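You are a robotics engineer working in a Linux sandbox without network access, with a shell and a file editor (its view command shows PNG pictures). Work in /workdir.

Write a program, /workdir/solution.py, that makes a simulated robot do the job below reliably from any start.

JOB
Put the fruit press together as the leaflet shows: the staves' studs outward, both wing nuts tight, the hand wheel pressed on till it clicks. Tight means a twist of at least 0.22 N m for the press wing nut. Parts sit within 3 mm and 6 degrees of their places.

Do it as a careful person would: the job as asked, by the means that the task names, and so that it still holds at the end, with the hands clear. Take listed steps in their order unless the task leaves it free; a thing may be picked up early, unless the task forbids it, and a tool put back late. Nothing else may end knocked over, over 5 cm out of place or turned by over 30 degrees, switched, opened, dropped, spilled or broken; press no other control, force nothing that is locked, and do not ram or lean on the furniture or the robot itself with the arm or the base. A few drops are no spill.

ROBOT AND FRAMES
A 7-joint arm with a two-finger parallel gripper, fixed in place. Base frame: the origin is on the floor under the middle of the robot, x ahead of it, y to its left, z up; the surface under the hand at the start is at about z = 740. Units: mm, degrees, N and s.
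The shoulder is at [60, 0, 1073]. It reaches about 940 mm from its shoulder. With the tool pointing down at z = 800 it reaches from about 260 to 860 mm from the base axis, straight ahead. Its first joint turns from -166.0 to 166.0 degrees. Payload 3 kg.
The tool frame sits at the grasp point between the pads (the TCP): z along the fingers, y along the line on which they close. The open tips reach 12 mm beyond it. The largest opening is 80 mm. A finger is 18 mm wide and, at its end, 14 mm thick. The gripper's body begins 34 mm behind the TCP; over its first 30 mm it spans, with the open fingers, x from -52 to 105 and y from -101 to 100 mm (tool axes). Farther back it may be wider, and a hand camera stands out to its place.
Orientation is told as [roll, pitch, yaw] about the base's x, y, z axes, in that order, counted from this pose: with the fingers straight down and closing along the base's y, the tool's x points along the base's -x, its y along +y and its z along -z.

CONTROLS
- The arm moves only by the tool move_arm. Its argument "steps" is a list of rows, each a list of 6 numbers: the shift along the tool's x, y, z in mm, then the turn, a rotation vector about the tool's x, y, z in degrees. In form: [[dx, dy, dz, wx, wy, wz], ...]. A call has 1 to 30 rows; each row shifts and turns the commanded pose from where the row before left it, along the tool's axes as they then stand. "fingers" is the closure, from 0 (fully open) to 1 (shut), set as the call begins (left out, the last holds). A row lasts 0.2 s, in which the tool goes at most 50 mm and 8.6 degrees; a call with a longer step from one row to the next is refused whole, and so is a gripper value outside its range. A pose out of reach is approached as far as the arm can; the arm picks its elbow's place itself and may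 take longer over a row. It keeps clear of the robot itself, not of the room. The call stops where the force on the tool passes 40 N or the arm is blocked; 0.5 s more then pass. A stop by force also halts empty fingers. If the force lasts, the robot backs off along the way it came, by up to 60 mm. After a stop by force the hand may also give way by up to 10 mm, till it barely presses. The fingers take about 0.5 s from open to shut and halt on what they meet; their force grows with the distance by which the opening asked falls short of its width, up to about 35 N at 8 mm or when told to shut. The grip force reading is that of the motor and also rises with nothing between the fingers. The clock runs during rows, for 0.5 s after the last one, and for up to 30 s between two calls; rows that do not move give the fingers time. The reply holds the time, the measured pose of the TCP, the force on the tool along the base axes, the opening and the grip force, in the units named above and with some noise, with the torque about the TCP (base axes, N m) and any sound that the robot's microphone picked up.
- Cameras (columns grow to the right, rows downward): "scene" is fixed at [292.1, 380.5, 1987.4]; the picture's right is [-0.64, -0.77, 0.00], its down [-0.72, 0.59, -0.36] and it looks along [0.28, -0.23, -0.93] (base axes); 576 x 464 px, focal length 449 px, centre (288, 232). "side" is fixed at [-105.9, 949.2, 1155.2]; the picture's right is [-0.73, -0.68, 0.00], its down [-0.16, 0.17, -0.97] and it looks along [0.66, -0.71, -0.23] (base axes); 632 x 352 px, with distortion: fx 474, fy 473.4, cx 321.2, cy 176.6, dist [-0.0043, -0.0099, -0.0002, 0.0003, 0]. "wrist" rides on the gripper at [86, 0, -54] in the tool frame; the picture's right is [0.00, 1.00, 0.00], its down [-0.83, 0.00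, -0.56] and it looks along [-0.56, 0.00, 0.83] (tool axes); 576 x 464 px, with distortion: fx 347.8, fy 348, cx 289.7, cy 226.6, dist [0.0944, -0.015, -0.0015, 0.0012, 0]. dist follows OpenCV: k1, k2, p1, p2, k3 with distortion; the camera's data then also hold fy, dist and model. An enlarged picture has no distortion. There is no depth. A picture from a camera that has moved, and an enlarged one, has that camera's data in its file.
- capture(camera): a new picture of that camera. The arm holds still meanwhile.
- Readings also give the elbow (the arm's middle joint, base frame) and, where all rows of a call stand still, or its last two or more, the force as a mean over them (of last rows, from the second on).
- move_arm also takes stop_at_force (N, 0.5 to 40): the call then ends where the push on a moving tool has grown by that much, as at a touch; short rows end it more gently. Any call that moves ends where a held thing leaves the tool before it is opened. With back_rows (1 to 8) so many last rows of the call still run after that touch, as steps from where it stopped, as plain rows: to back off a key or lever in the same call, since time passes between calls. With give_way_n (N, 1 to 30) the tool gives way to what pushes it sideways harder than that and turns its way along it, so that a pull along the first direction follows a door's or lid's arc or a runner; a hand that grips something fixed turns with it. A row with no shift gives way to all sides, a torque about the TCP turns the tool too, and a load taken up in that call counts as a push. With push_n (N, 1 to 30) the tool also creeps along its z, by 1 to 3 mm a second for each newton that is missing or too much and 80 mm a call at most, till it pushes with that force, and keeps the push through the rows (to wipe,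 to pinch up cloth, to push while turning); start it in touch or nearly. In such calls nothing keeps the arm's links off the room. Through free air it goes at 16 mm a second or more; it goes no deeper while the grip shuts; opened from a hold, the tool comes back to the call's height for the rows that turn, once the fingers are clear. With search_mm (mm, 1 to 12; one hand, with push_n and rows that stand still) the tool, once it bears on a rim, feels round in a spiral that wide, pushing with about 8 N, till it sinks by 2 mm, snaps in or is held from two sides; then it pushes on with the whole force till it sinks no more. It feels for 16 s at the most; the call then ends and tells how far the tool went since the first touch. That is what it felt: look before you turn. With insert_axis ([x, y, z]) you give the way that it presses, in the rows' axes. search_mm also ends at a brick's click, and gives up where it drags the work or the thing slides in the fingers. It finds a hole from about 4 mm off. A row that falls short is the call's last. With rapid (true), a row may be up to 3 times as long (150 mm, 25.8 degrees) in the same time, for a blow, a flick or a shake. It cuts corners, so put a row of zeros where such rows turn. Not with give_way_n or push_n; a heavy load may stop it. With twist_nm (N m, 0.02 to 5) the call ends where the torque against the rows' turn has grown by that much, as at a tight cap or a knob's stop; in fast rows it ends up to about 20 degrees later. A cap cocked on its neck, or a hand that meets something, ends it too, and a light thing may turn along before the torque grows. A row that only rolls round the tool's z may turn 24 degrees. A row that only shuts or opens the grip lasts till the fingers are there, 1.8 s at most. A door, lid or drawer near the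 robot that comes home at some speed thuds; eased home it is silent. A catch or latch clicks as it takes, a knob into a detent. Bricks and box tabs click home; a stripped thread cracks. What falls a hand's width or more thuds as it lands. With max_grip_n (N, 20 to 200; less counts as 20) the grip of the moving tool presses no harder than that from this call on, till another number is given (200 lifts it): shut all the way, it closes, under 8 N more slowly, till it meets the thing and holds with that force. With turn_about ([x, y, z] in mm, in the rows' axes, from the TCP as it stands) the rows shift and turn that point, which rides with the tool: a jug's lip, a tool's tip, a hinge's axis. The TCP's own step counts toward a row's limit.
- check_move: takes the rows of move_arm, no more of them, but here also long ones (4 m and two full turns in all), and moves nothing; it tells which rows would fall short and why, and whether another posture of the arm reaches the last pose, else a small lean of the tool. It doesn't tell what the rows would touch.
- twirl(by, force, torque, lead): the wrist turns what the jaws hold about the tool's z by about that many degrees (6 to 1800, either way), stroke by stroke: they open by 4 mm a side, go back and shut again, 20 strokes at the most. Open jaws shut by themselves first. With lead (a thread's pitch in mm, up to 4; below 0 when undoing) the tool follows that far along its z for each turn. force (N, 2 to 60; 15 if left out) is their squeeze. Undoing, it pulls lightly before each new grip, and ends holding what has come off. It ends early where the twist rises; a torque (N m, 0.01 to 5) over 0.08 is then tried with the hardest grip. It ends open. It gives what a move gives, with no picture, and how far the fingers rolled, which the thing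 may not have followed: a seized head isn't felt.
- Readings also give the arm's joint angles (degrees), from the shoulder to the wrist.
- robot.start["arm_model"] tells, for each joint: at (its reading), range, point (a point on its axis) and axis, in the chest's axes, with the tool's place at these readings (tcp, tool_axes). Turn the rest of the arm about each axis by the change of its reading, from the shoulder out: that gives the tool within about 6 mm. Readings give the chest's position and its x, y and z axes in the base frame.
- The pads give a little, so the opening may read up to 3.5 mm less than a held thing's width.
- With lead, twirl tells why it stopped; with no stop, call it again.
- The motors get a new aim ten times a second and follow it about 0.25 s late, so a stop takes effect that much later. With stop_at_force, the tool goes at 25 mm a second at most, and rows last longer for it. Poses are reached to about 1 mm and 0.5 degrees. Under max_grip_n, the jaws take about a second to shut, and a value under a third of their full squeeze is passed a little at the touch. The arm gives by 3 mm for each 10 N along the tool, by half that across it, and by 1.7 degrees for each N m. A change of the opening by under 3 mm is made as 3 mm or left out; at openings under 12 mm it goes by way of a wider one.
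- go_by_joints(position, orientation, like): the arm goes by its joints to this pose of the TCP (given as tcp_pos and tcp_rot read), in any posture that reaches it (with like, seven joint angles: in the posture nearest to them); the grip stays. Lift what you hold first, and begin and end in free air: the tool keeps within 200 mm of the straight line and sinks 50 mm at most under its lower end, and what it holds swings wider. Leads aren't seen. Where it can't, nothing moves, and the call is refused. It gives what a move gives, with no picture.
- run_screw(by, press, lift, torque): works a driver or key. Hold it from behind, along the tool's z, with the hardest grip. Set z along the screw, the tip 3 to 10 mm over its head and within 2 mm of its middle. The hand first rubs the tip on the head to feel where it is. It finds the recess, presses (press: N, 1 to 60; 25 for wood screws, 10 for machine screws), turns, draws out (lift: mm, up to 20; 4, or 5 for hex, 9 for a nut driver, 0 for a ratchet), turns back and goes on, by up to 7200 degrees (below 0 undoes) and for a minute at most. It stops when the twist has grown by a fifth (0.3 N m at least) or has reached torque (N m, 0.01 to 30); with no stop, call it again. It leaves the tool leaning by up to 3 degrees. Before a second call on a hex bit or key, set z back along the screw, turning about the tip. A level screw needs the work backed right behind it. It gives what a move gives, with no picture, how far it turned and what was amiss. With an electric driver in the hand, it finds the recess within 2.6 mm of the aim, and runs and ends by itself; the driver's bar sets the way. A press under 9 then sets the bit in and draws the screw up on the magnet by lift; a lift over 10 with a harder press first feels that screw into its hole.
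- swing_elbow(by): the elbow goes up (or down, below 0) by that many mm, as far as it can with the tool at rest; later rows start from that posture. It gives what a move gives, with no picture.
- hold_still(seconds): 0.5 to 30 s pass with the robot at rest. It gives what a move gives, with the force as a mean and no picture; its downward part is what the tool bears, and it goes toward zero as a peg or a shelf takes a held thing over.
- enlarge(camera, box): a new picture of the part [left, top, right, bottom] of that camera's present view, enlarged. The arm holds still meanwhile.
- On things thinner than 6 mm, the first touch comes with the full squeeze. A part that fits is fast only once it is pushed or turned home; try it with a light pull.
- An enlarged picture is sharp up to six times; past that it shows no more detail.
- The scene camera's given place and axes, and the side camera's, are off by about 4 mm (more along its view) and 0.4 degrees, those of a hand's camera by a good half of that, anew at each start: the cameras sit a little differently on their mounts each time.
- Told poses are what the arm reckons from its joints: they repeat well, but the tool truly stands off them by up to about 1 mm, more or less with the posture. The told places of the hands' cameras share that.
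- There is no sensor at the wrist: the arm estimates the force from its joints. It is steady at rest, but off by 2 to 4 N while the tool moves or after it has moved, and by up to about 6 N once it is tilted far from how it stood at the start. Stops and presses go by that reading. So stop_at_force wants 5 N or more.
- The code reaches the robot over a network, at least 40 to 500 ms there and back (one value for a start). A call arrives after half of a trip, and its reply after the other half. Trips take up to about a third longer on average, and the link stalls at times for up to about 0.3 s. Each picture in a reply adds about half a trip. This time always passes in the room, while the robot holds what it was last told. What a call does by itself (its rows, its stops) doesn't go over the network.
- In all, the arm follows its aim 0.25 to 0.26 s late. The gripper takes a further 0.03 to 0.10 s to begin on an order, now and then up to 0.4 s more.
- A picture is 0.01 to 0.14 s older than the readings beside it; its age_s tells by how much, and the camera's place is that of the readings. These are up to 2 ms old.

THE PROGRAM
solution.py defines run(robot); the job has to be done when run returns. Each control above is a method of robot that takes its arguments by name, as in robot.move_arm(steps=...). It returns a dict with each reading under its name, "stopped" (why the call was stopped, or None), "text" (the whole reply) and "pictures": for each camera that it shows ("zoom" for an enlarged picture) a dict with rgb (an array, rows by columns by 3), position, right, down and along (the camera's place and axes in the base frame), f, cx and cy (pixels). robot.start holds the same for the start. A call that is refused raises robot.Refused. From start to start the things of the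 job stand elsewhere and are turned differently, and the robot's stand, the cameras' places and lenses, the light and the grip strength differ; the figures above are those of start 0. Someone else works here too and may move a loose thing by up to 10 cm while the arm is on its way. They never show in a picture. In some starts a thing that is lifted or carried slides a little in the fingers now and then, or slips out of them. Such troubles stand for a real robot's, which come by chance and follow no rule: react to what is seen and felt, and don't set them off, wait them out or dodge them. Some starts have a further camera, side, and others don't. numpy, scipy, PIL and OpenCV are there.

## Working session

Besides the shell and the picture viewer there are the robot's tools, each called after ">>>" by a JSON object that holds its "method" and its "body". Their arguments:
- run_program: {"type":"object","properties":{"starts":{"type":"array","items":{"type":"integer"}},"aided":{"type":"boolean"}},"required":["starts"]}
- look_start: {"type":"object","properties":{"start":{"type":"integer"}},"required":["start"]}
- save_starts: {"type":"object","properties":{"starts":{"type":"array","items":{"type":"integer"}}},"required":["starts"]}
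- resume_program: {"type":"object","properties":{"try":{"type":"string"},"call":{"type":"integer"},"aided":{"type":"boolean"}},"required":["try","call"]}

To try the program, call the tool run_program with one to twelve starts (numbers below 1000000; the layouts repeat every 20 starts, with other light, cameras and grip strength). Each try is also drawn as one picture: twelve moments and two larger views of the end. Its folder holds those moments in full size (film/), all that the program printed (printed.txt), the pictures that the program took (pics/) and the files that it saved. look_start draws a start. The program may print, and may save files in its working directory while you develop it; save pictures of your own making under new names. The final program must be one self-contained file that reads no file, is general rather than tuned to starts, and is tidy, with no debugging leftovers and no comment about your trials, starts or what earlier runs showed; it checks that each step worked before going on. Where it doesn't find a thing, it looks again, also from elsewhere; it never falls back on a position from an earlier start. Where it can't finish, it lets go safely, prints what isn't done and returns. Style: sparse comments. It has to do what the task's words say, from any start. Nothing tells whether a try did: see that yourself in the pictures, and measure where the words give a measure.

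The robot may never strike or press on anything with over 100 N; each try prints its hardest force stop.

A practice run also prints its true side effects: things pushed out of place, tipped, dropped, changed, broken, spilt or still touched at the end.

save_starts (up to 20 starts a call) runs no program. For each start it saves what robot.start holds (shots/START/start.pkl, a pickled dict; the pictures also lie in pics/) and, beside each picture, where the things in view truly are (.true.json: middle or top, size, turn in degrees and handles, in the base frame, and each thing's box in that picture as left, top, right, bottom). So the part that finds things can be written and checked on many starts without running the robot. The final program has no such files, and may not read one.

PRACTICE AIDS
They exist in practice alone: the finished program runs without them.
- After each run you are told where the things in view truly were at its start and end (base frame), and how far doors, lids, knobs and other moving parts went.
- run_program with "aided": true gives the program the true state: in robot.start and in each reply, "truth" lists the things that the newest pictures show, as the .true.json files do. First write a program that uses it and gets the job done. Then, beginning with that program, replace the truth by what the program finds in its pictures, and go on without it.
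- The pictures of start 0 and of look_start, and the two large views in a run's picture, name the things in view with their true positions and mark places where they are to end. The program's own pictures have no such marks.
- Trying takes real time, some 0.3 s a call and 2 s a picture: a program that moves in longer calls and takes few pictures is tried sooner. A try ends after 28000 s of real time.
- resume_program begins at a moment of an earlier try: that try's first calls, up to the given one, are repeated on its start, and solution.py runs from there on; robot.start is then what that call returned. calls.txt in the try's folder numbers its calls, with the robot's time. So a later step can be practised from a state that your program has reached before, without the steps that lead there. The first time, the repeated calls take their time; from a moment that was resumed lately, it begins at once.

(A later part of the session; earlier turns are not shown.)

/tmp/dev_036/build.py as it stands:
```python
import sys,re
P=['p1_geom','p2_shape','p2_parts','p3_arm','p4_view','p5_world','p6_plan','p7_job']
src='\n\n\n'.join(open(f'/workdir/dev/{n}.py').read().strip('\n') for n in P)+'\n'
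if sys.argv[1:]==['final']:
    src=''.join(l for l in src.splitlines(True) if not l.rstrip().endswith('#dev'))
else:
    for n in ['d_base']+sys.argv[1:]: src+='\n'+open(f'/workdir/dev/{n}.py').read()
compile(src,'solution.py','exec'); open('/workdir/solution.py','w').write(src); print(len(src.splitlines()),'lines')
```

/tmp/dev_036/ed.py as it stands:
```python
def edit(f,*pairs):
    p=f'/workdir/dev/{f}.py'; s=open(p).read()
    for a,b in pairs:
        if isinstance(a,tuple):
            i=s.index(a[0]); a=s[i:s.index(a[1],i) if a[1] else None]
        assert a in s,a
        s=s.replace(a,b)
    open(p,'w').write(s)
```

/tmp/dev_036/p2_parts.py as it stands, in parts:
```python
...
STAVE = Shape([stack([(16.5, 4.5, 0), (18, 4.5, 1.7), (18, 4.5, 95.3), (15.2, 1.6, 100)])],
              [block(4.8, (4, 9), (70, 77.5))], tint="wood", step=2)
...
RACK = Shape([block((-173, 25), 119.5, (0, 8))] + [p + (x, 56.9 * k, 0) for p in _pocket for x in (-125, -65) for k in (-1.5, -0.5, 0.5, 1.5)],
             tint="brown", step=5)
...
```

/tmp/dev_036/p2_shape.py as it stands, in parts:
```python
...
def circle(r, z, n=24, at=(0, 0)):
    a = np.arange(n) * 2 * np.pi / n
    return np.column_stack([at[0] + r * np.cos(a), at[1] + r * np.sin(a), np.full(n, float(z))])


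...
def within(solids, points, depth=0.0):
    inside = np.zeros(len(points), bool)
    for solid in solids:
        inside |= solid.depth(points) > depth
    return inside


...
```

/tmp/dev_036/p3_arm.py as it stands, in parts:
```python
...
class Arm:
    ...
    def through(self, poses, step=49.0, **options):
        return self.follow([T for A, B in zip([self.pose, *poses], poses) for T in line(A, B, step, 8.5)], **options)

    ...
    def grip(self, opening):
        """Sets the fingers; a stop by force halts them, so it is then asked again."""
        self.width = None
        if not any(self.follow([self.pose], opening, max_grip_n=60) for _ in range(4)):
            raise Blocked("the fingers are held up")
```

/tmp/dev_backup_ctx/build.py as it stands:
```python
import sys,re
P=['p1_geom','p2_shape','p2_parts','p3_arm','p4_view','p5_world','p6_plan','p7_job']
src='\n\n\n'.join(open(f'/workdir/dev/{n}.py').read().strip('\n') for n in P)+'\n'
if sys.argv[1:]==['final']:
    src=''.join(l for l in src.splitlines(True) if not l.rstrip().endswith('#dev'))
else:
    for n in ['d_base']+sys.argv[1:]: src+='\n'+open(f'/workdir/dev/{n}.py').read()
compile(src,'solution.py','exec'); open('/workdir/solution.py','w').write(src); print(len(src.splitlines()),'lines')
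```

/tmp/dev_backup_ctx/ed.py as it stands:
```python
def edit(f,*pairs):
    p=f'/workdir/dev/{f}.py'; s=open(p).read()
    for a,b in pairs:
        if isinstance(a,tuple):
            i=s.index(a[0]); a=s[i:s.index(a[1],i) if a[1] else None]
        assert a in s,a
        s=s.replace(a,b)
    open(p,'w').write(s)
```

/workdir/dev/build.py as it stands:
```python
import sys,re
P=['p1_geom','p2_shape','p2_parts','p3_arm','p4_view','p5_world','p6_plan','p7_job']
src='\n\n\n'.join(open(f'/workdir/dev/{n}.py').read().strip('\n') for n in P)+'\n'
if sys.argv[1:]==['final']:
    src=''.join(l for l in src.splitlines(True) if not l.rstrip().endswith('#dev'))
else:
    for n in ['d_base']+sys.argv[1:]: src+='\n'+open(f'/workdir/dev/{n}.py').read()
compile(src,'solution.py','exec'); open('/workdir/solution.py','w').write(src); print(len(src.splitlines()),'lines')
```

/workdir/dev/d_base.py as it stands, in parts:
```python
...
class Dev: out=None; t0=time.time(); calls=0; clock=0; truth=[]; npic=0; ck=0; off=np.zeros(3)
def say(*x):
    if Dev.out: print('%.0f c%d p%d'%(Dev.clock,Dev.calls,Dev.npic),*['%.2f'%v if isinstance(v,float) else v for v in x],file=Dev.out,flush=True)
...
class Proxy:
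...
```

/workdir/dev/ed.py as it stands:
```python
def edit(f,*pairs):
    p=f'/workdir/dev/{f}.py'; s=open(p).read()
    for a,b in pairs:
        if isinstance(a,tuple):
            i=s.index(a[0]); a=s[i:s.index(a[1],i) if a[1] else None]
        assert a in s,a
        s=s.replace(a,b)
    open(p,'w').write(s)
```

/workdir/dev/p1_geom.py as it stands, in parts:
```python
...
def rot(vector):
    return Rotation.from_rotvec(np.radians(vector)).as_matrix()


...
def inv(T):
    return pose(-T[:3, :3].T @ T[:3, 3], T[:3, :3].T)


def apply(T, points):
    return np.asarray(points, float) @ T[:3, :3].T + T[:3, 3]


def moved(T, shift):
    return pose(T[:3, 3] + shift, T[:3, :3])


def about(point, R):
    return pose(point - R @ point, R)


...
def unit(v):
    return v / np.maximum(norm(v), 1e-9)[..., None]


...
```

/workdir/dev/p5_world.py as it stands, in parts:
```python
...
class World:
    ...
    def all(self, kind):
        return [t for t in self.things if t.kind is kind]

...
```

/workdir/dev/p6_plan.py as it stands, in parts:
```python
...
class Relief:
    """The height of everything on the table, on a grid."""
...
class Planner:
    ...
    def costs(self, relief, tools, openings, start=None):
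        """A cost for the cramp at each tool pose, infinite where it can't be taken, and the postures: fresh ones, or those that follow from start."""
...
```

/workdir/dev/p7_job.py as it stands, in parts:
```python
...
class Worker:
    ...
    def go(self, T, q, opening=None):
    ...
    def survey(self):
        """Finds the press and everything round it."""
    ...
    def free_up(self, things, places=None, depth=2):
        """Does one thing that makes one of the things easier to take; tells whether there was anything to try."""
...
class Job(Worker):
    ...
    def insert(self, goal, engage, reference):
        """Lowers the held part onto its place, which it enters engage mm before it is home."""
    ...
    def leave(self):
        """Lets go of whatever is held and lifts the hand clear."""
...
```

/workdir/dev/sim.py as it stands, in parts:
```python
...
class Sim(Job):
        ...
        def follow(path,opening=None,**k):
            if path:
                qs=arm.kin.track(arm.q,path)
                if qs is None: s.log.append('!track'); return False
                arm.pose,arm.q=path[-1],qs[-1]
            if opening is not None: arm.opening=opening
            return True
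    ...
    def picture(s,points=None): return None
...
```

```bash
cd /workdir && cat dev/p4_view.py dev/d_base.py dev/d_x.py dev/lg.sh dev/lib.py
```

```text
# ---------------------------------------------------------------- pictures

# Bounds on brightness, red over green and green over blue, as logarithms against the table's colour.
TINTS = {
    "wood": ((-0.9, 0.06, 0.16), (1, 0.235, 0.48)),
    "brown": ((-1.6, 0.2, 0.06), (0.15, 0.42, 0.36)),
    "brass": ((-1.5, -0.05, 0.5), (1, 0.4, 3)),
    "red": ((-2, 0.42, -0.3), (1, 3, 0.3)),
    "black": ((-4, -0.15, -0.25), (-0.5, 0.1, 0.03)),
    "paper": ((0.25, -0.1, -0.12), (2, 0.08, 0.12)),
    "wicker": ((-2, 0.08, 0.26), (0.05, 0.4, 1.2)),
}


def shades(rgb):
    rgb = np.float32(rgb)
    burnt = np.clip((rgb - 240) / 12, 0, 1) * np.float32((30, 10, 0))
    r, g, b = np.moveaxis(np.log(rgb + burnt + 4), -1, 0)
    return np.stack([(r + g + b) / 3, r - g, g - b], axis=-1)


def table_shade(pictures):
    """The commonest colour."""
    found = np.vstack([shades(p[::6, ::6]).reshape(-1, 3) for p in pictures])
    middle = np.median(found, axis=0)
    for reach in (0.1, 0.05, 0.03, 0.03):
        miss = norm(found[:, 1:] - middle[1:])
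        middle = np.median(found[miss <= max(reach, np.percentile(miss, 5))], axis=0)
    return middle


class Camera:
    """What the pictures of a camera share: the error of its told place, and the table's shade."""

    def __init__(self, start, name="wrist"):
        picture = start["pictures"][name]
        self.mount = inv(tool_pose(start)) @ told_pose(picture)
        self.error = np.eye(4)
        self.table = table_shade([picture["rgb"]])
        self.plain = View(self, start["opening"], picture)

    def tinted(self, rgb, tint):
        low, high = np.float32(TINTS[tint]) + self.table
        found, pale = shades(rgb), np.clip((np.float32(rgb[..., :1]) - 205) / 30, 0, 1) * np.float32((0, 0.1, 0.07))
        return np.clip(np.minimum(found - low + pale, high - found) / np.float32((0.25, 0.05, 0.06)) + 0.5, 0, 1).prod(-1)


def told_pose(picture):
    axes = np.column_stack([picture[k] for k in ("right", "down", "along")])
    return pose(picture["position"], Rotation.from_matrix(axes).as_matrix())


class View:
    """An undistorted picture."""

    def __init__(self, camera, opening, picture):
        self.camera, self.told = camera, told_pose(picture)
        self.tool = self.told @ inv(camera.mount)
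        self.fingers = [Solid(apply(self.tool, f * (1.1, 1, 1) + (0, 0, 0.5))) for f in hand(opening)[:2]]
        self.f, self.middle = picture["f"], np.array([picture["cx"], picture["cy"]]) - 0.5
        self.rgb = np.ascontiguousarray(picture["rgb"], np.uint8)
        self.size = np.array(self.rgb.shape[1::-1])
        if picture.get("dist") is not None:
            lens = np.array([[self.f, 0, self.middle[0]], [0, picture["fy"], self.middle[1]], [0, 0, 1]])
            self.f *= max(1.0, 1 + picture["dist"][0] * 0.85 * (norm(self.size) / 2 / self.f) ** 2)
            ideal = np.array([[self.f, 0, self.middle[0]], [0, self.f, self.middle[1]], [0, 0, 1]])
            maps = cv2.initUndistortRectifyMap(lens, np.array(picture["dist"], float), None, ideal, self.rgb.shape[1::-1], cv2.CV_32FC1)
            self.rgb = cv2.remap(self.rgb, *maps, cv2.INTER_CUBIC, borderMode=cv2.BORDER_REPLICATE)

    @property
    def pose(self):
        return self.told @ self.camera.error

    @property
    def eye(self):
        return self.pose[:3, 3]

    def project(self, points):
        c = apply(inv(self.pose), points)
        return self.f * c[..., :2] / np.maximum(c[..., 2:], 1) + self.middle, c[..., 2]

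    def shows(self, points, border=3):
        uv, depth = self.project(points)
        ok = ((uv > border) & (uv < self.size - 1 - border)).all(-1) & (depth > 20)
        for finger in self.fingers:
            ok[ok] = ~finger.hides(points[ok], self.eye)
        return ok

    def outline(self, shape, T, others=()):
        """The indices and pixels of a shape's edge points that show."""
        index = np.flatnonzero(self.shows(apply(T, shape.points)))
        index = np.intersect1d(index, shape.seen(T, self.eye)) if len(index) else index
        points = apply(T, shape.points[index])
        keep = norm(np.cross(unit(points - self.eye), shape.tangents[index] @ T[:3, :3].T)) > 0.25
        for other, place in others:
            keep[keep] = ~other.hides(place, points[keep], self.eye)
        return index[keep], self.project(points[keep])[0]

    def edges(self, uv, normal, reach, tint, coloured):
        """Offsets in pixels and clearness of the four best edges across each point."""
        scale = float(np.clip(2.0 ** np.round(np.log2(reach / 8)), 1, 8))
        s = np.arange(-reach - 3 * scale, reach + 3.1 * scale, 0.5 * scale)
        beside = np.array([-1.5, 0, 1.5])[:, None, None] * scale * (normal[:, ::-1] * (1, -1))[:, None, None]
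        at = (uv[:, None, None] + beside + s[:, None] * normal[:, None, None]).reshape(-1, len(s), 2)
        low = np.clip(at.min((0, 1)) - 3 * scale, 0, self.size - 2).astype(int)
        high = np.maximum(at.max((0, 1)) + 3 * scale, low + 2).astype(int)
        soft = cv2.GaussianBlur(np.sqrt(np.float32(self.rgb[low[1]:high[1], low[0]:high[0]]) + 12) * 20, (0, 0), 0.7 * scale)
        strip = cv2.remap(soft, np.float32(at - low), None, cv2.INTER_LINEAR, borderMode=cv2.BORDER_REPLICATE).reshape(len(uv), 3, len(s), 3)
        mean = strip.mean(1)
        across = norm(mean[:, 5:-3] - mean[:, 3:-5])
        along = norm(strip[:, 2, 5:-5] - strip[:, 0, 5:-5]) / 3
        before, here, after = across[:, :-2], across[:, 1:-1], across[:, 2:]
        strength = np.where((here > before) & (here >= after), np.maximum(here - 1.5 * along, 0), 0)
        offset = s[5:-5] + 0.25 * scale * (before - after) / np.minimum(before - 2 * here + after, -1e-6)
        own = np.ones_like(strength)
        if coloured.any():
            inner = self.camera.tinted((mean[coloured, :-8] / 20) ** 2 - 12, tint)
            own[coloured] = 0.15 + 0.85 * np.maximum(inner[:, :-2], inner[:, 2:])
        best = np.argsort(-strength * own, axis=1)[:, :4]
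        offset, strength, own = (np.take_along_axis(a, best, 1) for a in (offset, strength, own))
        lead = np.sqrt(strength * own / ((strength * own).max(1, keepdims=True) + 1e-6))
        return offset, np.clip((strength - 1.5) / 4, 0, 1) * lead * own

    def evidence(self, shape, T, others, reach):
        """Edge points with their outward directions, the edges found beside them (mm), their clearness and mm per pixel."""
        index, uv = self.outline(shape, T, others)
        if len(index) < 4:
            return None
        points, R = apply(T, shape.points[index]), T[:3, :3]
        out = unit(np.cross(points - self.eye, shape.tangents[index] @ R.T))
        out[((shape.n1[index] + shape.n2[index]) @ R.T * out).sum(1) < 0] *= -1
        run = unit(self.project(points + 0.1 * shape.tangents[index] @ R.T)[0] - uv)[:, ::-1] * (1, -1)
        rate = ((self.project(points + 0.1 * out)[0] - uv) * run).sum(1) * 10
        pixel = 1 / np.abs(rate)
        offset, clear = self.edges(uv, run * np.sign(rate)[:, None], max(3, 1.5 * reach / pixel.mean()), shape.tint, shape.coloured[index])
        return points, out, offset * pixel[:, None], clear, pixel

    def mask(self, bodies, margin):
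        """0 where convex bodies, given by their corners, show, else 1."""
        clear = np.ones(self.rgb.shape[:2], np.float32)
        for corners in bodies:
            uv, depth = self.project(corners)
            if depth.min() > 20:
                cv2.fillConvexPoly(clear, cv2.convexHull(np.int32(uv.round())), 0)
        return cv2.erode(clear, np.ones((2 * margin + 1,) * 2))

    def features(self, tint, blur, known):
        """Per pixel: the edge's doubled heading as a vector, the tint, and whether the fingers leave it free."""
        soft = cv2.GaussianBlur(np.sqrt(np.float32(self.rgb) + 12) * 20, (0, 0), 0.8)
        gx, gy = np.gradient(soft, axis=(1, 0))
        edge = ((gx - 1j * gy) ** 2).sum(-1)
        edge *= np.exp(2j * np.radians(heading(self.pose[:3, 0]))) / (np.abs(edge) + 25)
        colour = self.camera.tinted(self.rgb, tint) if tint else edge.real * 0
        layers = np.dstack([np.dstack([edge.real, edge.imag, colour]) * self.mask(known, 1)[..., None], np.ones_like(colour)])
        return cv2.GaussianBlur(np.float32(layers * self.mask([f.corners for f in self.fingers], 7)[..., None]), (0, 0), blur)


def twist(x):
    return pose(x[:3], rot(x[3:]))


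def levers(frame, points, directions):
    """How far a small shift and turn (degrees) in a frame moves points along directions."""
    return np.hstack([directions @ frame[:3, :3], np.radians(np.cross(points - frame[:3, 3], directions)) @ frame[:3, :3]])


def fit(shape, T, views, doubt, reaches, others=(), frame=None, calibrate=False):
    """Moves a shape onto the edges in the views and tells how well it then matches, from 0 to 1.

    doubt gives the pose's uncertainty along and about the axes of frame; reaches the search widths in mm."""
    frame = pose(apply(T, shape.centre)) if frame is None else frame
    slack = [0.4 if len(views) > 1 else 1e-3] * 3 * len(views)
    prior = 1 / np.array([*doubt, *((2.5,) * 3 + (0.3,) * 3 if calibrate else (1e-3,) * 6), *slack]) ** 2
    total = np.zeros(len(prior))
    for reach in reaches:
        terms = []
        for k, view in enumerate(views):
            place = moved(T, total[12 + 3 * k:15 + 3 * k])
            found = view.evidence(shape, place, others, reach)
            if found:
                points, out, *rest = found
                J = np.zeros((len(points), len(prior)))
                J[:, :6], J[:, 6:12], J[:, 12 + 3 * k:15 + 3 * k] = levers(frame, points, out), -levers(view.pose, points, out), out
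                terms.append((J, *rest))
        if not terms:
            return T, 0.0
        J, offset, clear, pixel = (np.concatenate(t) for t in zip(*terms))
        x = np.zeros(len(prior))
        for share in (1, 0.7, 0.5, 0.4, 0.3):
            spread = np.maximum(reach * share, 0.6 * pixel)
            miss = offset - (J @ x)[:, None]
            weight = clear / (1 + (miss / spread[:, None]) ** 2) ** 2
            best = np.arange(len(J)), weight.argmax(1)
            w = 0.15 * weight[best] / np.maximum(spread, 0.3) ** 2
            x += np.linalg.solve(J.T @ (J * w[:, None]) + np.diag(prior), J.T @ (w * miss[best]) - prior * (total + x))
        total += x
        T = frame @ twist(x[:6]) @ inv(frame) @ T
        if calibrate:
            views[0].camera.error = views[0].camera.error @ twist(x[6:12])
    miss = (offset - (J @ x)[:, None]) / np.maximum(1.5 * pixel, 0.7)[:, None]
    return T, float((clear / (1 + miss ** 2) ** 2).max(1).sum() / (len(J) + 10))


def template(shape, rest, eye):
    """Level edge points of a shape at rest: place, outward direction, and whether its tint ends there."""
    index = shape.seen(rest, eye)
    points, run = apply(rest, shape.points[index]), shape.tangents[index] @ rest[:3, :3].T
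    level = np.abs(run[:, 2]) < 0.9
    points, out = points[level], unit(np.cross(run[level], Z))
    step = max(3.0, shape.radius / 25)
    beyond = points + 400 * unit(points - eye)
    ahead, behind = (shape.hides(rest, beyond + s * step * out, eye, shape.tinted) for s in (1, -1))
    side = (behind * 1.0 - ahead) * bool(shape.tint)
    some = np.unique(np.linspace(0, len(points) - 1, 150).astype(int))
    return points[some], out[some], side[some], step


def search(shape, rest, views, middle, reach, count, headings=(0, 360), known=(), eye=(-30, -20, 3000)):
    """The likeliest poses of a shape that rests within reach of a point on the table, with their scores."""
    points, out, side, step = template(shape, rest, np.array(eye, float))
    pad = int(norm(points[:, :2]).max() / step) + 3
    n = np.ceil(np.asarray(reach) / step).astype(int) * np.ones(2, int)
    xs, ys = (middle[k] + step * np.arange(-n[k] - pad, n[k] + pad + 1) for k in (0, 1))
    levels = np.round(points[:, 2] / (3 * step)) * 3 * step
    grid = np.stack([*np.meshgrid(xs, ys, indexing="ij"), np.zeros((len(xs), len(ys)))], axis=-1)
    sums = {z: np.zeros((len(xs), len(ys), 4), np.float32) for z in set(levels)}
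    for view in views:
        features = view.features(shape.tint, 0.6 * step * view.f / (view.eye[2] - middle[2]), known)
        for z in sums:
            uv, depth = view.project(grid + Z * (middle[2] + z))
            sums[z] += cv2.remap(features, np.float32(np.where(depth[..., None] > 50, uv, -9)), None, cv2.INTER_LINEAR)
    maps = {z: np.ascontiguousarray(np.moveaxis(s[..., :3] / np.maximum(s[..., 3:], min(1.5, 0.7 * len(views))), -1, 0)) for z, s in sums.items()}

    def cut(layer, at):
        i, j = np.round(at[:2] / step).astype(int) + pad
        return layer[i:i + 2 * n[0] + 1, j:j + 2 * n[1] + 1]

    yaws = np.linspace(*headings, int(np.ceil(np.ptp(headings) * (pad - 2) / 150)), endpoint=False)
    best, turned = np.full(2 * n + 1, -9, np.float32), np.zeros(2 * n + 1)
    for yaw in yaws:
        R, score = rot(Z * yaw), np.zeros(2 * n + 1, np.float32)
        for p, o, s, z in zip(points @ R.T, out @ R.T, side, levels):
            c, d = float(o[0] ** 2 - o[1] ** 2) / len(points), float(2 * o[0] * o[1]) / len(points)
            score += c * cut(maps[z][0], p) + d * cut(maps[z][1], p)
            if s:
                score += (cut(maps[z][2], p - step * o) - cut(maps[z][2], p + step * o)) * float(s / np.abs(side).sum())
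        turned[score > best] = yaw
        best = np.maximum(best, score)
    peaks = np.argwhere(best == ndimage.maximum_filter(best, 7))
    peaks = peaks[np.argsort(-best[tuple(peaks.T)])[:count]]
    return [(float(best[i, j]), flat(xs[i + pad], ys[j + pad], middle[2], turned[i, j]) @ rest) for i, j in peaks]



# ---- dev
import time, pickle, traceback, os
np.set_printoptions(precision=1, suppress=True, linewidth=200)
class Dev: out=None; t0=time.time(); calls=0; clock=0; truth=[]; npic=0; ck=0; off=np.zeros(3)
def say(*x):
    if Dev.out: print('%.0f c%d p%d'%(Dev.clock,Dev.calls,Dev.npic),*['%.2f'%v if isinstance(v,float) else v for v in x],file=Dev.out,flush=True)
def check(thing):
    c=[t for t in Dev.truth if t['name'].endswith(thing.kind.name)]
    if c:
        t=min(c,key=lambda t:norm(t['centre']-thing.centre))
        say('   truth',thing.kind.name,'err',thing.centre-t['centre'],'tilt %.1f/%s'%(angle_between(thing.T[:3,2],Z),t['tilt']),'yaw %.1f'%wrap(heading(thing.T[:3,0])+180-t['yaw']))
def keep(job,thing,view,before):
    c=[t for t in Dev.truth if t['name'].endswith(thing.kind.name)]
    if c: pickle.dump(dict(kind=thing.kind.name,before=before,told=view.told,f=view.f,middle=view.middle,jpg=cv2.imencode('.png',view.rgb)[1],opening=job.arm.opening,error=job.camera.error,table=job.camera.table,mount=job.camera.mount,final=job.move.grip.final,truth=min(c,key=lambda t:norm(t['centre']-thing.centre))),open('held%d.pkl'%Dev.calls,'wb'))
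def checkpoint(job):
    Dev.ck+=1
    st=dict(things=[(t.kind.name,t.T,t.placed) for t in job.world.things],error=job.camera.error,table=job.camera.table,start=Dev.start,calls=Dev.calls,q=job.arm.q,pose=job.arm.pose)
    pickle.dump(st,open('ck%d.pkl'%Dev.calls,'wb')); say('CHECKPOINT',Dev.calls)
class Proxy:
    def __init__(s,r,start=None): s.r=r; s.start=start or r.start; s.Refused=r.Refused; Dev.start={k:(v if k!='pictures' else {n:v[n] for n in ('wrist','scene') if n in v}) for k,v in s.start.items()}
    def __getattr__(s,n):
        f=getattr(s.r,n)
        def g(**k):
            d=f(**k); Dev.calls+=1; Dev.clock=d.get('clock',Dev.clock)
            if d.get('pictures'): Dev.npic+=1; t=d.get('truth',[]); Dev.truth=t['things'] if isinstance(t,dict) else t
            extra=[l for l in d['text'].split('\n') if l.split(':')[0] not in ('clock','tcp_pos','tcp_rot','force','wrist_torque','opening','gripper_force','joint angles','elbow','chest position','chest axes','mean force','truth',"joints allow a turn about the tool's z of") and not d.get('pictures')]
            extra=[l for l in extra if 'changed by as much as was asked' not in l and 'so far' not in l]
            if extra: say('   TEXT',n,' / '.join(extra)[:260])
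            return d
        return g
def restore(robot,path):
    st=pickle.load(open(path,'rb')); job=Job(Proxy(robot,st['start'])); K={k.name:k for k in LOOSE+[press,rack,leaflet,basket]}
    for n,T,placed in st['things']: job.world.things.append(Thing(K[n],T)); job.world.things[-1].placed=placed
    job.camera.error,job.camera.table=st['error'],st['table']
    job.arm.note(robot.start); Dev.calls=st['calls']; return job
_run=run
def run(robot):
    Dev.out=open('log.txt','w'); Dev.t0=time.time()
    try: main(robot)
    except Exception: say('EXC',traceback.format_exc()); print('EXC',traceback.format_exc()[-300:])
    import resource; say('END',time.time()-Dev.t0,'cpu',time.process_time(),'MB',resource.getrusage(0).ru_maxrss//1024)
def main(robot): _run(Proxy(robot))
class Dropper(Proxy):
    left=6; rng=None
    def move_arm(s,**k):
        job=Dev.job; go=Proxy.__getattr__(s,'move_arm')
        if s.rng is None: s.rng=np.random.default_rng(int(abs(s.start['tcp_pos'][0]*10+s.start['tcp_pos'][1]*100)))
        if s.left and job.held and job.arm.width and len(k['steps'])>=4 and set(k)=={'steps'} and not job.upset:
            T=job.arm.pose; c=[]
            for i,r in enumerate(k['steps']):
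                T=T@pose(r[:3],rot(r[3:])); p=apply(T@job.in_hand,job.held.shape.centre); low=apply(T@job.in_hand,job.held.shape.hull.corners)[:,2].min()
                if 0<i and norm(r[:3])>15 and low>TABLE+90 and (norm((p-job.base[:3,3])[:2])<190 or norm((p-job.world.all(rack)[0].centre)[:2])<110): c.append((i,p))
            if c and s.rng.random()<(0.2 if job.held.kind is stave else 0.35):
                i,p=c[s.rng.integers(len(c))]; s.left-=1
                go(steps=k['steps'][:i]); go(steps=k['steps'][i:i+2],fingers=0.0); say('DROP',job.held.kind.name,apply(inv(job.base),p))
                return go(steps=[[0]*6]*4,fingers=1.0)
        return go(**k)
def main(robot):
    job=Dev.job=Job(Dropper(robot)); job.survey()
    try:
        for t in job.world.all(stave):
            if job.planner.prying(t) is not None:
                say('JAMMED',t.centre)
                for _ in range(5):
                    if job.planner.prying(t) is not None: job.free_up([t])
        job.assemble(); print('The press is put together.')
    except Trouble as trouble: say('TROUBLE',trouble); print(trouble)
    job.leave()
#!/bin/bash
# lg.sh RUN from to [pattern]: log lines between two call numbers
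awk -v a=$2 -v b=$3 '{c=substr($2,2)+0; if(c>=a&&c<=b)print}' /workdir/runs/$1/log.txt | grep -v "home\|CHECKP\|orient\|TEXT move_arm stops so far: [0-9]*, the hardest at [0-9]* N$" | grep "${4:-.}" | tr -s ' ' | cut -c1-${W:-190} | head -${N:-45}
import sys,time; sys.path.insert(0,'/workdir/dev')
from util import *
def say(*a): pass
def check(*a): pass
def keep(*a): pass
def checkpoint(*a): pass
class Dev: off=np.zeros(3)
PARTS=['p1_geom','p2_shape','p2_parts','p3_arm','p4_view','p5_world','p6_plan','p7_job']
for _n in PARTS:
    _f=f'/workdir/dev/{_n}.py'
    if os.path.exists(_f): exec(compile(open(_f).read(),_f,'exec'))
np.set_printoptions(precision=2,suppress=True,linewidth=170)
STARTS=[0,2,5,8,9,10,11,13,14,16,18,19]
def data(s): return pickle.load(open(f'/workdir/runs/008_start{s}/data.pkl','rb'))
def draw(view,items,k=1,col=(0,255,0),img=None):
    img=np.ascontiguousarray(np.clip(view.rgb,0,255).astype(np.uint8)) if img is None else img
    if k!=1: img=cv2.resize(img,None,fx=k,fy=k,interpolation=cv2.INTER_CUBIC)
    for sh,T in items:
        uv=view.outline(sh,T,[(a,b) for a,b in items if b is not T])[1]
        for u in (uv+.5)*k-.5: cv2.circle(img,tuple(int(round(c*16)) for c in u),10,col,-1,cv2.LINE_AA,4)
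    return img
def reading(T,opening=80):
    return dict(tcp_pos=T[:3,3],tcp_rot=Rotation.from_matrix(T[:3,:3]@DOWN).as_euler('xyz',degrees=True),opening=opening)
def survey_views(d):
    cam=Camera(d['start']); V=[View(cam,80,p) for T,p in d['shots']]; cam.table=table_shade([v.rgb for v in V]); return cam,V
KS={k.name:k for k in LOOSE+[press,rack,leaflet,basket]}
class FakeRobot:
    def __init__(s,start): s.start=start
def offline(s):
    out=pickle.load(open('/tmp/worlds2.pkl','rb')); d=data(s)
    W=World(740.); W.things=[Thing(KS[n],T) for n,T in out[s][1]]
    W.bounds=ConvexHull([t.centre[:2] for t in W.things]).equations
    return W,Arm(FakeRobot(d['start']))
import json,glob
def run_pics(run):
    out=[]
    for f in sorted(glob.glob(f'/workdir/runs/{run}/pics/*.json'),key=lambda f:int(os.path.basename(f).split('_')[0])):
        if os.path.basename(f).startswith('000') or 'true' in f: continue
        p=json.load(open(f)); p['rgb']=cv2.imread(f[:-5]+'.png')[...,::-1].copy(); out.append(p)
    return out
def run_start(run):
    c=glob.glob(f'/workdir/runs/{run}/ck*.pkl')
    return pickle.load(open(c[0],'rb'))['start'] if c else pickle.load(open('/workdir/shots/%d/start.pkl'%(int(run.split('start')[1])%20),'rb'))
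def run_world(run,call=10**6):
    c=max([int(f.split('ck')[-1][:-4]) for f in glob.glob(f'/workdir/runs/{run}/ck*.pkl') if int(f.split('ck')[-1][:-4])<=call])
    st=pickle.load(open(f'/workdir/runs/{run}/ck{c}.pkl','rb')); W=World(740.)
    for n,T,placed in st['things']: W.things.append(Thing(KS[n],T)); W.things[-1].placed=placed
    cam=Camera(st['start']); cam.error,cam.table=st['error'],st['table']; arm=Arm(FakeRobot(st['start']))
    if 'q' in st: arm.q,arm.pose=st['q'],st['pose']
    return W,arm,cam
```

```bash
cd /workdir && cat dev/p1_geom.py | sed -n 1,92p; cat dev/heldstat.py; cat dev/pp2.py; N=25 dev/lg.sh 037_start14 0 60
```

```text
import collections
import contextlib
import itertools

import cv2
import numpy as np
from scipy import ndimage
from scipy.spatial import ConvexHull
from scipy.spatial.transform import Rotation

X, Y, Z = np.eye(3)
DOWN = np.diag([-1.0, 1.0, -1.0])


# ---------------------------------------------------------------- geometry

def rot(vector):
    return Rotation.from_rotvec(np.radians(vector)).as_matrix()


def rotvec(R):
    return np.degrees(Rotation.from_matrix(R).as_rotvec())


def pose(p=(0, 0, 0), R=np.eye(3)):
    T = np.eye(4)
    T[:3, :3], T[:3, 3] = R, p
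    return T


def turn(vector):
    return pose(R=rot(vector))


def flat(x, y, z, yaw):
    return pose((x, y, z), rot(Z * yaw))


def inv(T):
    return pose(-T[:3, :3].T @ T[:3, 3], T[:3, :3].T)


def apply(T, points):
    return np.asarray(points, float) @ T[:3, :3].T + T[:3, 3]


def moved(T, shift):
    return pose(T[:3, 3] + shift, T[:3, :3])


def about(point, R):
    return pose(point - R @ point, R)


def norm(v):
    return np.linalg.norm(v, axis=-1)


def unit(v):
    return v / np.maximum(norm(v), 1e-9)[..., None]


def heading(v):
    return np.degrees(np.arctan2(v[1], v[0]))


def toward(angle):
    return np.array([np.cos(np.radians(angle)), np.sin(np.radians(angle)), 0.0])


def wrap(angle, period=360.0):
    return (angle + period / 2) % period - period / 2


def angle_between(a, b):
    return np.degrees(np.arccos(np.clip(unit(a) @ unit(b), -1, 1)))


def align(a, b):
    """The smallest rotation that takes direction a to direction b."""
    return rot(unit(np.cross(a, b)) * angle_between(a, b))


def gap(A, B):
    return norm(A[:3, 3] - B[:3, 3]), norm(rotvec(A[:3, :3].T @ B[:3, :3]))


def line(A, B, step=40.0, swing=8.0):
    """Poses after A, up to B."""
    w = rotvec(B[:3, :3] @ A[:3, :3].T)
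    n = int(max(1, np.ceil(norm(B[:3, 3] - A[:3, 3]) / step), np.ceil(norm(w) / swing)))
    return [pose(A[:3, 3] + (B[:3, 3] - A[:3, 3]) * k / n, rot(w * k / n) @ A[:3, :3]) for k in range(1, n + 1)]
import sys,re,glob,numpy as np
np.set_printoptions(precision=1,suppress=True,linewidth=200)
vec=lambda s:[np.array(v.split(),float) for v in re.findall(r'\[([^\]]*)\]',s)]
n=0
for run in sys.argv[1:]:
  for f in sorted(glob.glob(f'/workdir/runs/{run}*/log.txt')):
    L=open(f).read().split('\n'); fresh=False
    for i,l in enumerate(L):
        if 'gripped' in l: fresh=True; g=l.split('gripped ')[1].split()[1]
        if ' in hand ' in l and fresh and 'truth' in L[i+1]:
            fresh=False; n+=1; d,r=vec(l); e=vec(L[i+1])[0]; a,b=map(float,L[i+1].split('tilt ')[1].split()[0].split('/'))
            if np.linalg.norm(d)>3.3 or abs(r).max()>2.6 or np.linalg.norm(e)>3.3 or abs(a-b)>2.6: print(f.split('/')[-2][4:],g,re.sub(' +',' ',l.split(' ',1)[1].replace('in hand ','')),'err',e,a,b)
print(n)
import sys; sys.path.insert(0,'/workdir/dev')
from lib import *
ims=[]
for a in sys.argv[2:]:
    run,ids=a.split(':'); P=run_pics(run)
    for i in ids.split(','):
        im=cv2.resize(P[int(i)-1]['rgb'],None,fx=float(sys.argv[1]),fy=float(sys.argv[1]),interpolation=cv2.INTER_AREA); im=cv2.resize(im,(int(576*float(sys.argv[1])),int(464*float(sys.argv[1]))))
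        cv2.putText(im,run[-7:]+' '+i,(3,14),0,0.5,(255,255,0),1); ims.append(im)
n=int(1300//ims[0].shape[1])
while len(ims)%n: ims.append(ims[0]*0)
cv2.imwrite('/tmp/a.png',np.vstack([np.hstack(ims[i:i+n]) for i in range(0,len(ims),n)])[...,::-1])
22 c16 p8 survey 0.87 8.93 [('press', 0), ('leaflet', 0.67), ('basket', 0.56), ('rack', 0.63), ('sleeve', 0.7), ('sleeve', 0.69), ('yoke', 0.68), ('ring', 0.62), ('hoop', 0.64), ('hand wheel
62 c22 p11 press 0.68 [690.4 99.4 740. ] [ 0. 0. -0.] [ 1.8 -1.8 -0.4] [-0.2 0.1 -0.2]
62 c22 p11 JAMMED [610.4 443.8 799.4]
68 c24 p12 refit stave 0.81 [-0.4 -0.2 0.5] 1.31
68 c24 p12 MOVE stave [610. 438.9 800. ] cost 5.0 w 9 G [11.8 0. 90.2] [-0.5 0. -0.9] z [ 0.5 0. -0.9] -> [ 391.7 -432.1 739.9] [0. 0. 1.]
74 c27 p13 refit stave 0.72 [ 0.6 -0.5 0. ] 1.75
74 c27 p13 truth stave err [0.2 0.6 0.2] tilt 0.6/0 yaw 0.0
78 c29 p13 down [-0.2 -0.1 0.4] [-0.4 -1.9 -0.2] False
79 c30 p13 gripped 8.20 9 47.20 [-0.4 -1.8 -0.1]
84 c32 p13 TEXT move_arm stopped in row 12: the held thing left the tool; the commanded pose is now the measured one
84 c32 p13 TROUBLE a part slipped
85 c33 p13 END 307.13 cpu 55.56 MB 179
```

```bash
cd /workdir && ls runs/03[5-7]*/held*.pkl | wc -l; df -h /workdir | tail -1; ls runs/037_start14 | head -5; cat dev/sim.py
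```

```text
544
/dev/vda        252G  4.0G   78G   5% /
calls.txt
film
film.png
log.txt
pics
import sys; sys.path.insert(0,'/workdir/dev')
from lib import *
import lib
WORLDS={**pickle.load(open('/workdir/dev/worlds0.pkl','rb')),**pickle.load(open('/workdir/dev/worlds1.pkl','rb'))}
_G=all_grips(); lib.all_grips=lambda:_G
class Sim(Job):
    def __init__(s,n):
        st,things=WORLDS[n]; Job.__init__(s,FakeRobot(st)); s.world.things=[Thing(KS[k],T.copy()) for k,T in things]; s.log=[]
        s.world.bounds=ConvexHull([t.centre[:2] for t in s.world.things]).equations
        for t in s.world.loose():
            if t.kind is stave: s.world.settle(t,t.centre+Z)
        arm=s.arm
        def follow(path,opening=None,**k):
            if path:
                qs=arm.kin.track(arm.q,path)
                if qs is None: s.log.append('!track'); return False
                arm.pose,arm.q=path[-1],qs[-1]
            if opening is not None: arm.opening=opening
            return True
        arm.follow=follow; arm.reply={'wrist_torque':0}
    def go(s,T,q,opening=None):
        arm=s.arm; riders=finger_points(arm.opening, opening or arm.opening)[::3]
        if s.held: riders = np.vstack([riders, apply(s.in_hand, s.held.shape.cloud[::1 + len(s.held.shape.cloud) // 400])])
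        if not s.planner.route(arm.pose,arm.q,T,q,riders,Relief(s.world,s.held)): raise Blocked("no way")
        arm.pose,arm.q=T,arm.kin.solve(q[None],T[None],8)[0][0]
        if opening is not None: arm.opening=opening
    def picture(s,points=None): return None
    def search_all(s): pass
    def take(s,thing,move):
        s.go(moved(move.tool,Z*ABOVE),move.q,move.grip.opening); s.arm.pose,s.arm.q=move.tool,move.q
        s.held,s.move,s.in_hand,s.arm.width=thing,move,inv(move.grip.G),move.grip.width; s.arm.opening=move.grip.width
        s.log.append('%s(%d,%d)%.0f'%(thing.kind.name.split()[-1][:3],*thing.centre[:2],move.cost)); return True
    def see_held(s,view): s.held.T=s.arm.pose@s.in_hand; return True
    def lower(s,level,slow,force=7): s.arm.shift(Z*(level-s.arm.pose[2,3]+(1 if force>6 else 2 if s.held else 6))); return 1
    def aim_at(s,goal,*a): return goal@inv(s.in_hand)
    def seated(s,thing,goal): thing.T=goal; s.log[-1]+='*'; return True
    def screw_fit(s,goal,*a): s.let_go(); return moved(goal,Z*-7.6)
    def centred_fit(s,*a): return s.plain_fit(*a)
    def click_fit(s,goal,*a): s.let_go(); return goal
    def drag(s,thing,move):
        s.log.append('DRAG'+'gt'[not move.grip]+' %s(%d,%d)+(%d,%d,%d)'%(thing.kind.name,*thing.centre[:2],*(apply(move.goal,thing.shape.centre)-thing.centre)[:2],rotvec((move.goal@inv(thing.T))[:3,:3])[2]))
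        s.go(moved(move.tool,Z*ABOVE),move.q); slide=move.goal@inv(thing.T); thing.trail.append(thing.centre); thing.T=move.goal; thing.known=False
        if thing.kind is stave and abs(thing.T[2,1])>0.6:
            rest=pose(thing.centre, align(thing.T[:3, 1], Z * thing.T[2, 1])) @ pose(-thing.centre) @ thing.T
            g=Relief(s.world,thing).gaps(rest[None],STAVE.cloud,0)[0,0]
            if g>-0.5: thing.T=moved(rest,-Z*g)
        s.arm.pose=moved(slide@move.tool,Z*ABOVE); s.arm.q=s.arm.kin.solve(move.q[None],s.arm.pose[None],10)[0][0]
    def set_down(s,goal):
        Job.set_down(s,goal); s.log[-1]+='>(%d,%d)%s'%(*goal[:2,3],'' if goal[2,2]>0.85 else 'L')
def refit(self,thing,view): thing.known=True; return True
World.refit=refit
def play(n,upto=99):
    s=Sim(n); t=time.time()
    try:
        s.assemble()
        res='OK'
    except Trouble as e: res='FAIL %s: %s'%(s.steps()[0][0],e)
    return s,'%d %s %.0fs'%(n,res,time.time()-t)
if __name__=='__main__':
    for n in map(int,sys.argv[1:]):
        s,res=play(n); print(res,'moves',len(s.log),'drags',sum('DRAG' in l for l in s.log),'L',sum(l[-1]=='L' for l in s.log),':',' '.join(s.log),flush=True)
        pickle.dump(([(t.kind.name,t.T,t.placed) for t in s.world.things],s.arm.q,s.arm.pose,s.held and s.world.things.index(s.held)),open('/tmp/end%d.pkl'%n,'wb'))
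def ended(n):
    s=Sim(n); things,s.arm.q,s.arm.pose,h=pickle.load(open('/tmp/end%d.pkl'%n,'rb')); s.world.things=[Thing(KS[k],T) for k,T,p in things]
    for t,(k,T,p) in zip(s.world.things,things): t.placed,t.known=p,True
    return s
```

```bash
cd /workdir && python3 dev/pp2.py 1.1 037_start14:12,13; python3 - <<'E'
import pickle
d=pickle.load(open('/workdir/shots/14/start.pkl','rb'))
import json,glob
f=glob.glob('/workdir/shots/14/pics/*scene*.true.json')[0]
t=json.load(open(f)); t=t['things'] if isinstance(t,dict) else t
for x in t:
    if 'stave' in x['name'] or 'holder' in x['name']: print({k:v for k,v in x.items() if k in('name','centre','tilt','yaw','size')})
E
```

```text
{'name': 'stave ring', 'centre': [376.0, -140.0, 751.0], 'size': [142.0, 142.0, 22.0], 'yaw': -18.0, 'tilt': 0}
{'name': 'basket stave', 'centre': [432.0, 309.0, 746.0], 'size': [36.0, 14.0, 100.0], 'yaw': 57.0, 'tilt': 86}
{'name': 'basket stave', 'centre': [681.0, 278.0, 766.0], 'size': [36.0, 14.0, 100.0], 'yaw': -21.0, 'tilt': 94}
{'name': 'basket stave', 'centre': [473.0, 452.0, 746.0], 'size': [36.0, 14.0, 100.0], 'yaw': -66.0, 'tilt': 86}
{'name': 'basket stave', 'centre': [532.0, -20.0, 746.0], 'size': [36.0, 14.0, 100.0], 'yaw': 4.0, 'tilt': 86}
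{'name': 'basket stave', 'centre': [816.0, 437.0, 746.0], 'size': [36.0, 14.0, 100.0], 'yaw': 31.0, 'tilt': 86}
{'name': 'basket stave', 'centre': [610.0, 439.0, 799.0], 'size': [36.0, 14.0, 100.0], 'yaw': 0.0, 'tilt': 0}
{'name': 'basket stave', 'centre': [441.0, 73.0, 746.0], 'size': [36.0, 14.0, 100.0], 'yaw': -14.0, 'tilt': 86}
{'name': 'basket stave', 'centre': [530.0, 110.0, 746.0], 'size': [36.0, 14.0, 100.0], 'yaw': 151.0, 'tilt': 86}
```

View /tmp/a.png

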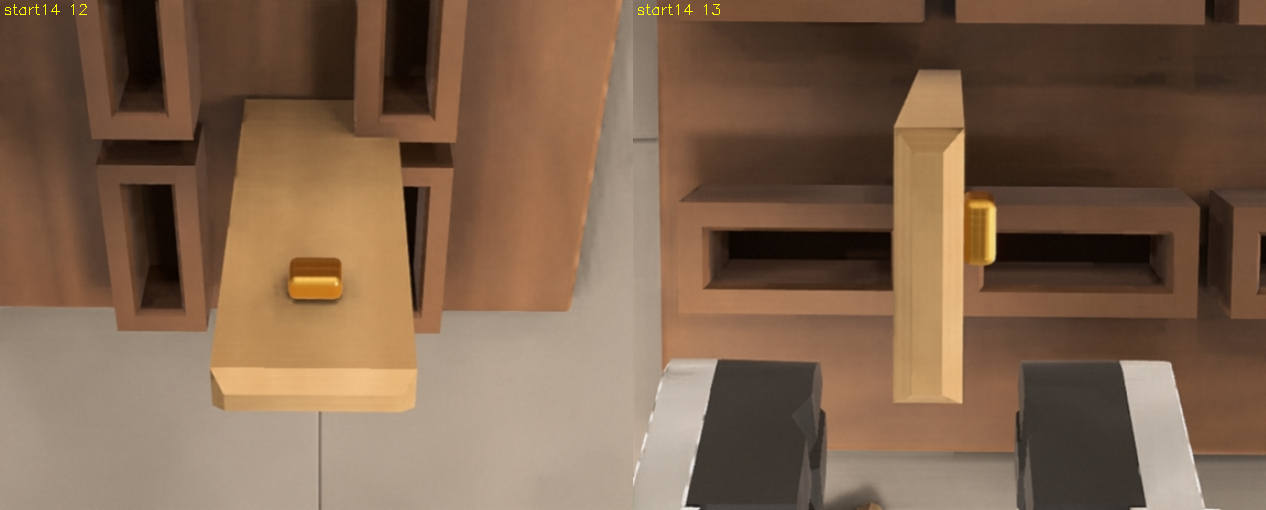

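```bash
cd /workdir && cp -r dev /tmp/dev_037 && cat > /tmp/e.py <<'E'
import sys; sys.path.insert(0,'/workdir/dev')
from ed import edit
edit('p6_plan',
(('        if moves and (swing := self.prying(thing)) is not None:','    def effort'),
'''        if moves and (swings := self.prying(thing)):
            cost = self.costs(Relief(world, thing), [swings[-1] @ m.tool for m in moves], [m.grip.width for m in moves], np.array([m.q for m in moves]))[0]
            moves = [m for m, c in zip(moves, cost) if np.isfinite(c)]
        return moves

    def prying(self, thing):
        """The turns about a lower corner that lever out a stave which stands jammed between the rack's pockets; none if it is free."""
        for holder in self.world.all(rack) if thing.kind is stave and abs(thing.T[2, 2]) > 0.9 else ():
            points = apply(inv(holder.T) @ thing.T, STAVE.cloud) + Z * 2
            caught = [within(RACK.solids, points + shift) for shift in (*circle(2.5, 0, 8), *circle(1.2, 0, 8), Z * 0)]
            if np.any(caught, axis=1).all():
                side = -np.sign(STAVE.cloud[np.any(caught, axis=0), 0].mean())
                corner, axis = apply(thing.T, (18 * side, 0, 50 - 50 * np.sign(thing.T[2, 2]))), unit(np.cross(Z, thing.T[:3, 0] * side))
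                return [about(corner, rot(axis * angle)) for angle in range(0, 39, 2)]
        return []

'''))
edit('p7_job',
(('        arm, swing = self.arm, self.planner.prying(thing)','        self.go(moved(move.goal @ move.grip.G, Z * height), move.goal_q)'),
'''        arm = self.arm
        if swings := self.planner.prying(thing):
            start = arm.pose #dev
            for k in range(4): #dev
                arm.follow([moved(swing @ start, Z * -4) for swing in swings[5 * k:5 * k + 5]]) #dev
                say("pry", arm.force, arm.reply["wrist_torque"], arm.opening) #dev
                self.picture() #dev
        arm.through([moved(arm.pose, Z * 2), moved(arm.pose, Z * 25)], step=15)
        if swings: self.picture(); say("pried", arm.force) #dev
'''))
E
python3 /tmp/e.py && cat > dev/d_j.py <<'E'
def main(robot):
    job=Dev.job=Job(Proxy(robot)); job.survey()
    try:
        for t in job.world.all(stave):
            if job.planner.prying(t):
                say('JAMMED',t.centre)
                for _ in range(3):
                    if job.planner.prying(t): job.free_up([t])
    except Trouble as trouble: say('TROUBLE',trouble); print(trouble)
    job.leave()
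E
python3 dev/build.py d_j
```

```text
1940 lines
```

>>> {"method": "run_program", "body": {"starts": [14], "aided": true}}

```text
start 14: the program ran to its end; ended at 102 s after 49 calls; force stops 1, the hardest at 42 N; side effects: press stave on the floor; picture: runs/038_start14/film.png
truly, at the start (base frame, mm): stave ring middle [376.0, -140.0, 751.0], turned -18.0 degrees; basket stave middle [432.0, 309.0, 746.0], turned 57.0 degrees; basket stave middle [681.0, 278.0, 766.0], turned -21.0 degrees; basket stave middle [473.0, 452.0, 746.0], turned -66.0 degrees; basket stave middle [532.0, -20.0, 746.0], turned 4.0 degrees; basket stave middle [816.0, 437.0, 746.0], turned 31.0 degrees; basket stave middle [610.0, 439.0, 799.0], turned 0.0 degrees; basket stave middle [441.0, 73.0, 746.0], turned -14.0 degrees; basket stave middle [530.0, 110.0, 746.0], turned 151.0 degrees; basket hoop middle [768.0, -144.0, 749.0], turned 149.0 degrees; press yoke middle [896.0, 170.0, 789.0], turned -105.0 degrees; post sleeve middle [715.0, 435.0, 810.0], turned -90.0 degrees; post sleeve middle [715.0, 335.0, 810.0], turned -90.0 degrees; press wing nut middle [620.0, -156.0, 749.0], turned -116.0 degrees; press wing nut middle [467.0, -286.0, 749.0], turned 5.0 degrees; hand wheel middle [702.0, -383.0, 755.0], turned 86.0 degrees
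truly, at the end (base frame, mm): stave ring middle [376.0, -140.0, 751.0], turned -18.0 degrees; basket stave middle [432.0, 309.0, 746.0], turned 57.0 degrees; basket stave middle [143.0, -972.0, 6.0], turned 9.0 degrees; basket stave middle [473.0, 452.0, 746.0], turned -66.0 degrees; basket stave middle [532.0, -20.0, 746.0], turned 4.0 degrees; basket stave middle [827.0, 438.0, 746.0], turned 12.0 degrees; basket stave middle [389.0, -433.0, 801.0], turned -136.0 degrees; basket stave middle [441.0, 73.0, 746.0], turned -14.0 degrees; basket stave middle [530.0, 110.0, 746.0], turned 151.0 degrees; basket hoop middle [768.0, -144.0, 749.0], turned 149.0 degrees; press yoke middle [896.0, 170.0, 789.0], turned -105.0 degrees; post sleeve middle [307.0, -506.0, 810.0], turned 133.0 degrees; post sleeve middle [237.0, -434.0, 810.0], turned 132.0 degrees; press wing nut middle [620.0, -156.0, 749.0], turned -116.0 degrees; press wing nut middle [467.0, -286.0, 749.0], turned 5.0 degrees; hand wheel middle [702.0, -383.0, 755.0], turned 86.0 degrees
```

```bash
cd /workdir && N=40 dev/lg.sh 038_start14 22 60; python3 dev/pp2.py 0.55 038_start14:13,14,15,16,17,18,19
```

```text
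60 c22 p11 press 0.68 [690.4 99.3 740. ] [ 0. 0. -0.1] [ 1.7 -2. -0.4] [-0.3 0.1 -0.2]
60 c22 p11 JAMMED [610.3 443.8 799.6]
66 c24 p12 refit stave 0.81 [-0.1 -0.4 0.4] 1.15
66 c24 p12 MOVE stave [610.3 438.8 800. ] cost 5.0 w 9 G [11.8 0. 90.2] [-0.5 0. -0.9] z [ 0.5 0. -0.9] -> [ 391.4 -432. 740. ] [0. 0. 1.]
72 c27 p13 refit stave 0.73 [0.5 0.4 0.2] 0.89
72 c27 p13 truth stave err [0.4 0.1 0.2] tilt 0.2/0 yaw -0.1
76 c29 p13 down [-0.3 -0.7 -0.2] [ 1. -0.2 0.3] False
77 c30 p13 gripped 8.20 9 47.20 [ 0. -0.7 0.8]
79 c31 p13 pry [-1.4 0.6 1.1] [-0.12, -0.46, 0.04] 8.60
80 c33 p14 pry [-1.3 0.2 1.7] [-0.1, -0.44, -0.14] 8.60
82 c35 p15 pry [-3.3 -0.9 0.7] [0.06, -0.69, -0.08] 8.60
84 c37 p16 pry [-5.6 -0.2 12.8] [-0.43, -0.97, -0.1] 8.60
86 c40 p18 pried [-0.5 0.9 -6.9]
95 c42 p18 TEXT move_arm heard: thud, thud, thud
95 c43 p19 in hand stave 0.66 [ 0.9 -0.3 1.1] [ 0.6 -0. -0.6] 66 62 65 50 66 55
95 c43 p19 truth stave err [-0.7 -0.3 3. ] tilt 1.6/3 yaw -0.1
97 c45 p19 TEXT move_arm stopped in row 1: the force on the tool passed its limit at 42 N (the readings are from after the stop); the commanded pose is now the measured one
98 c46 p19 lower 13.87 [-0.1 0.7 -4.6] True
102 c49 p19 END 248.17 cpu 41.27 MB 178
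```

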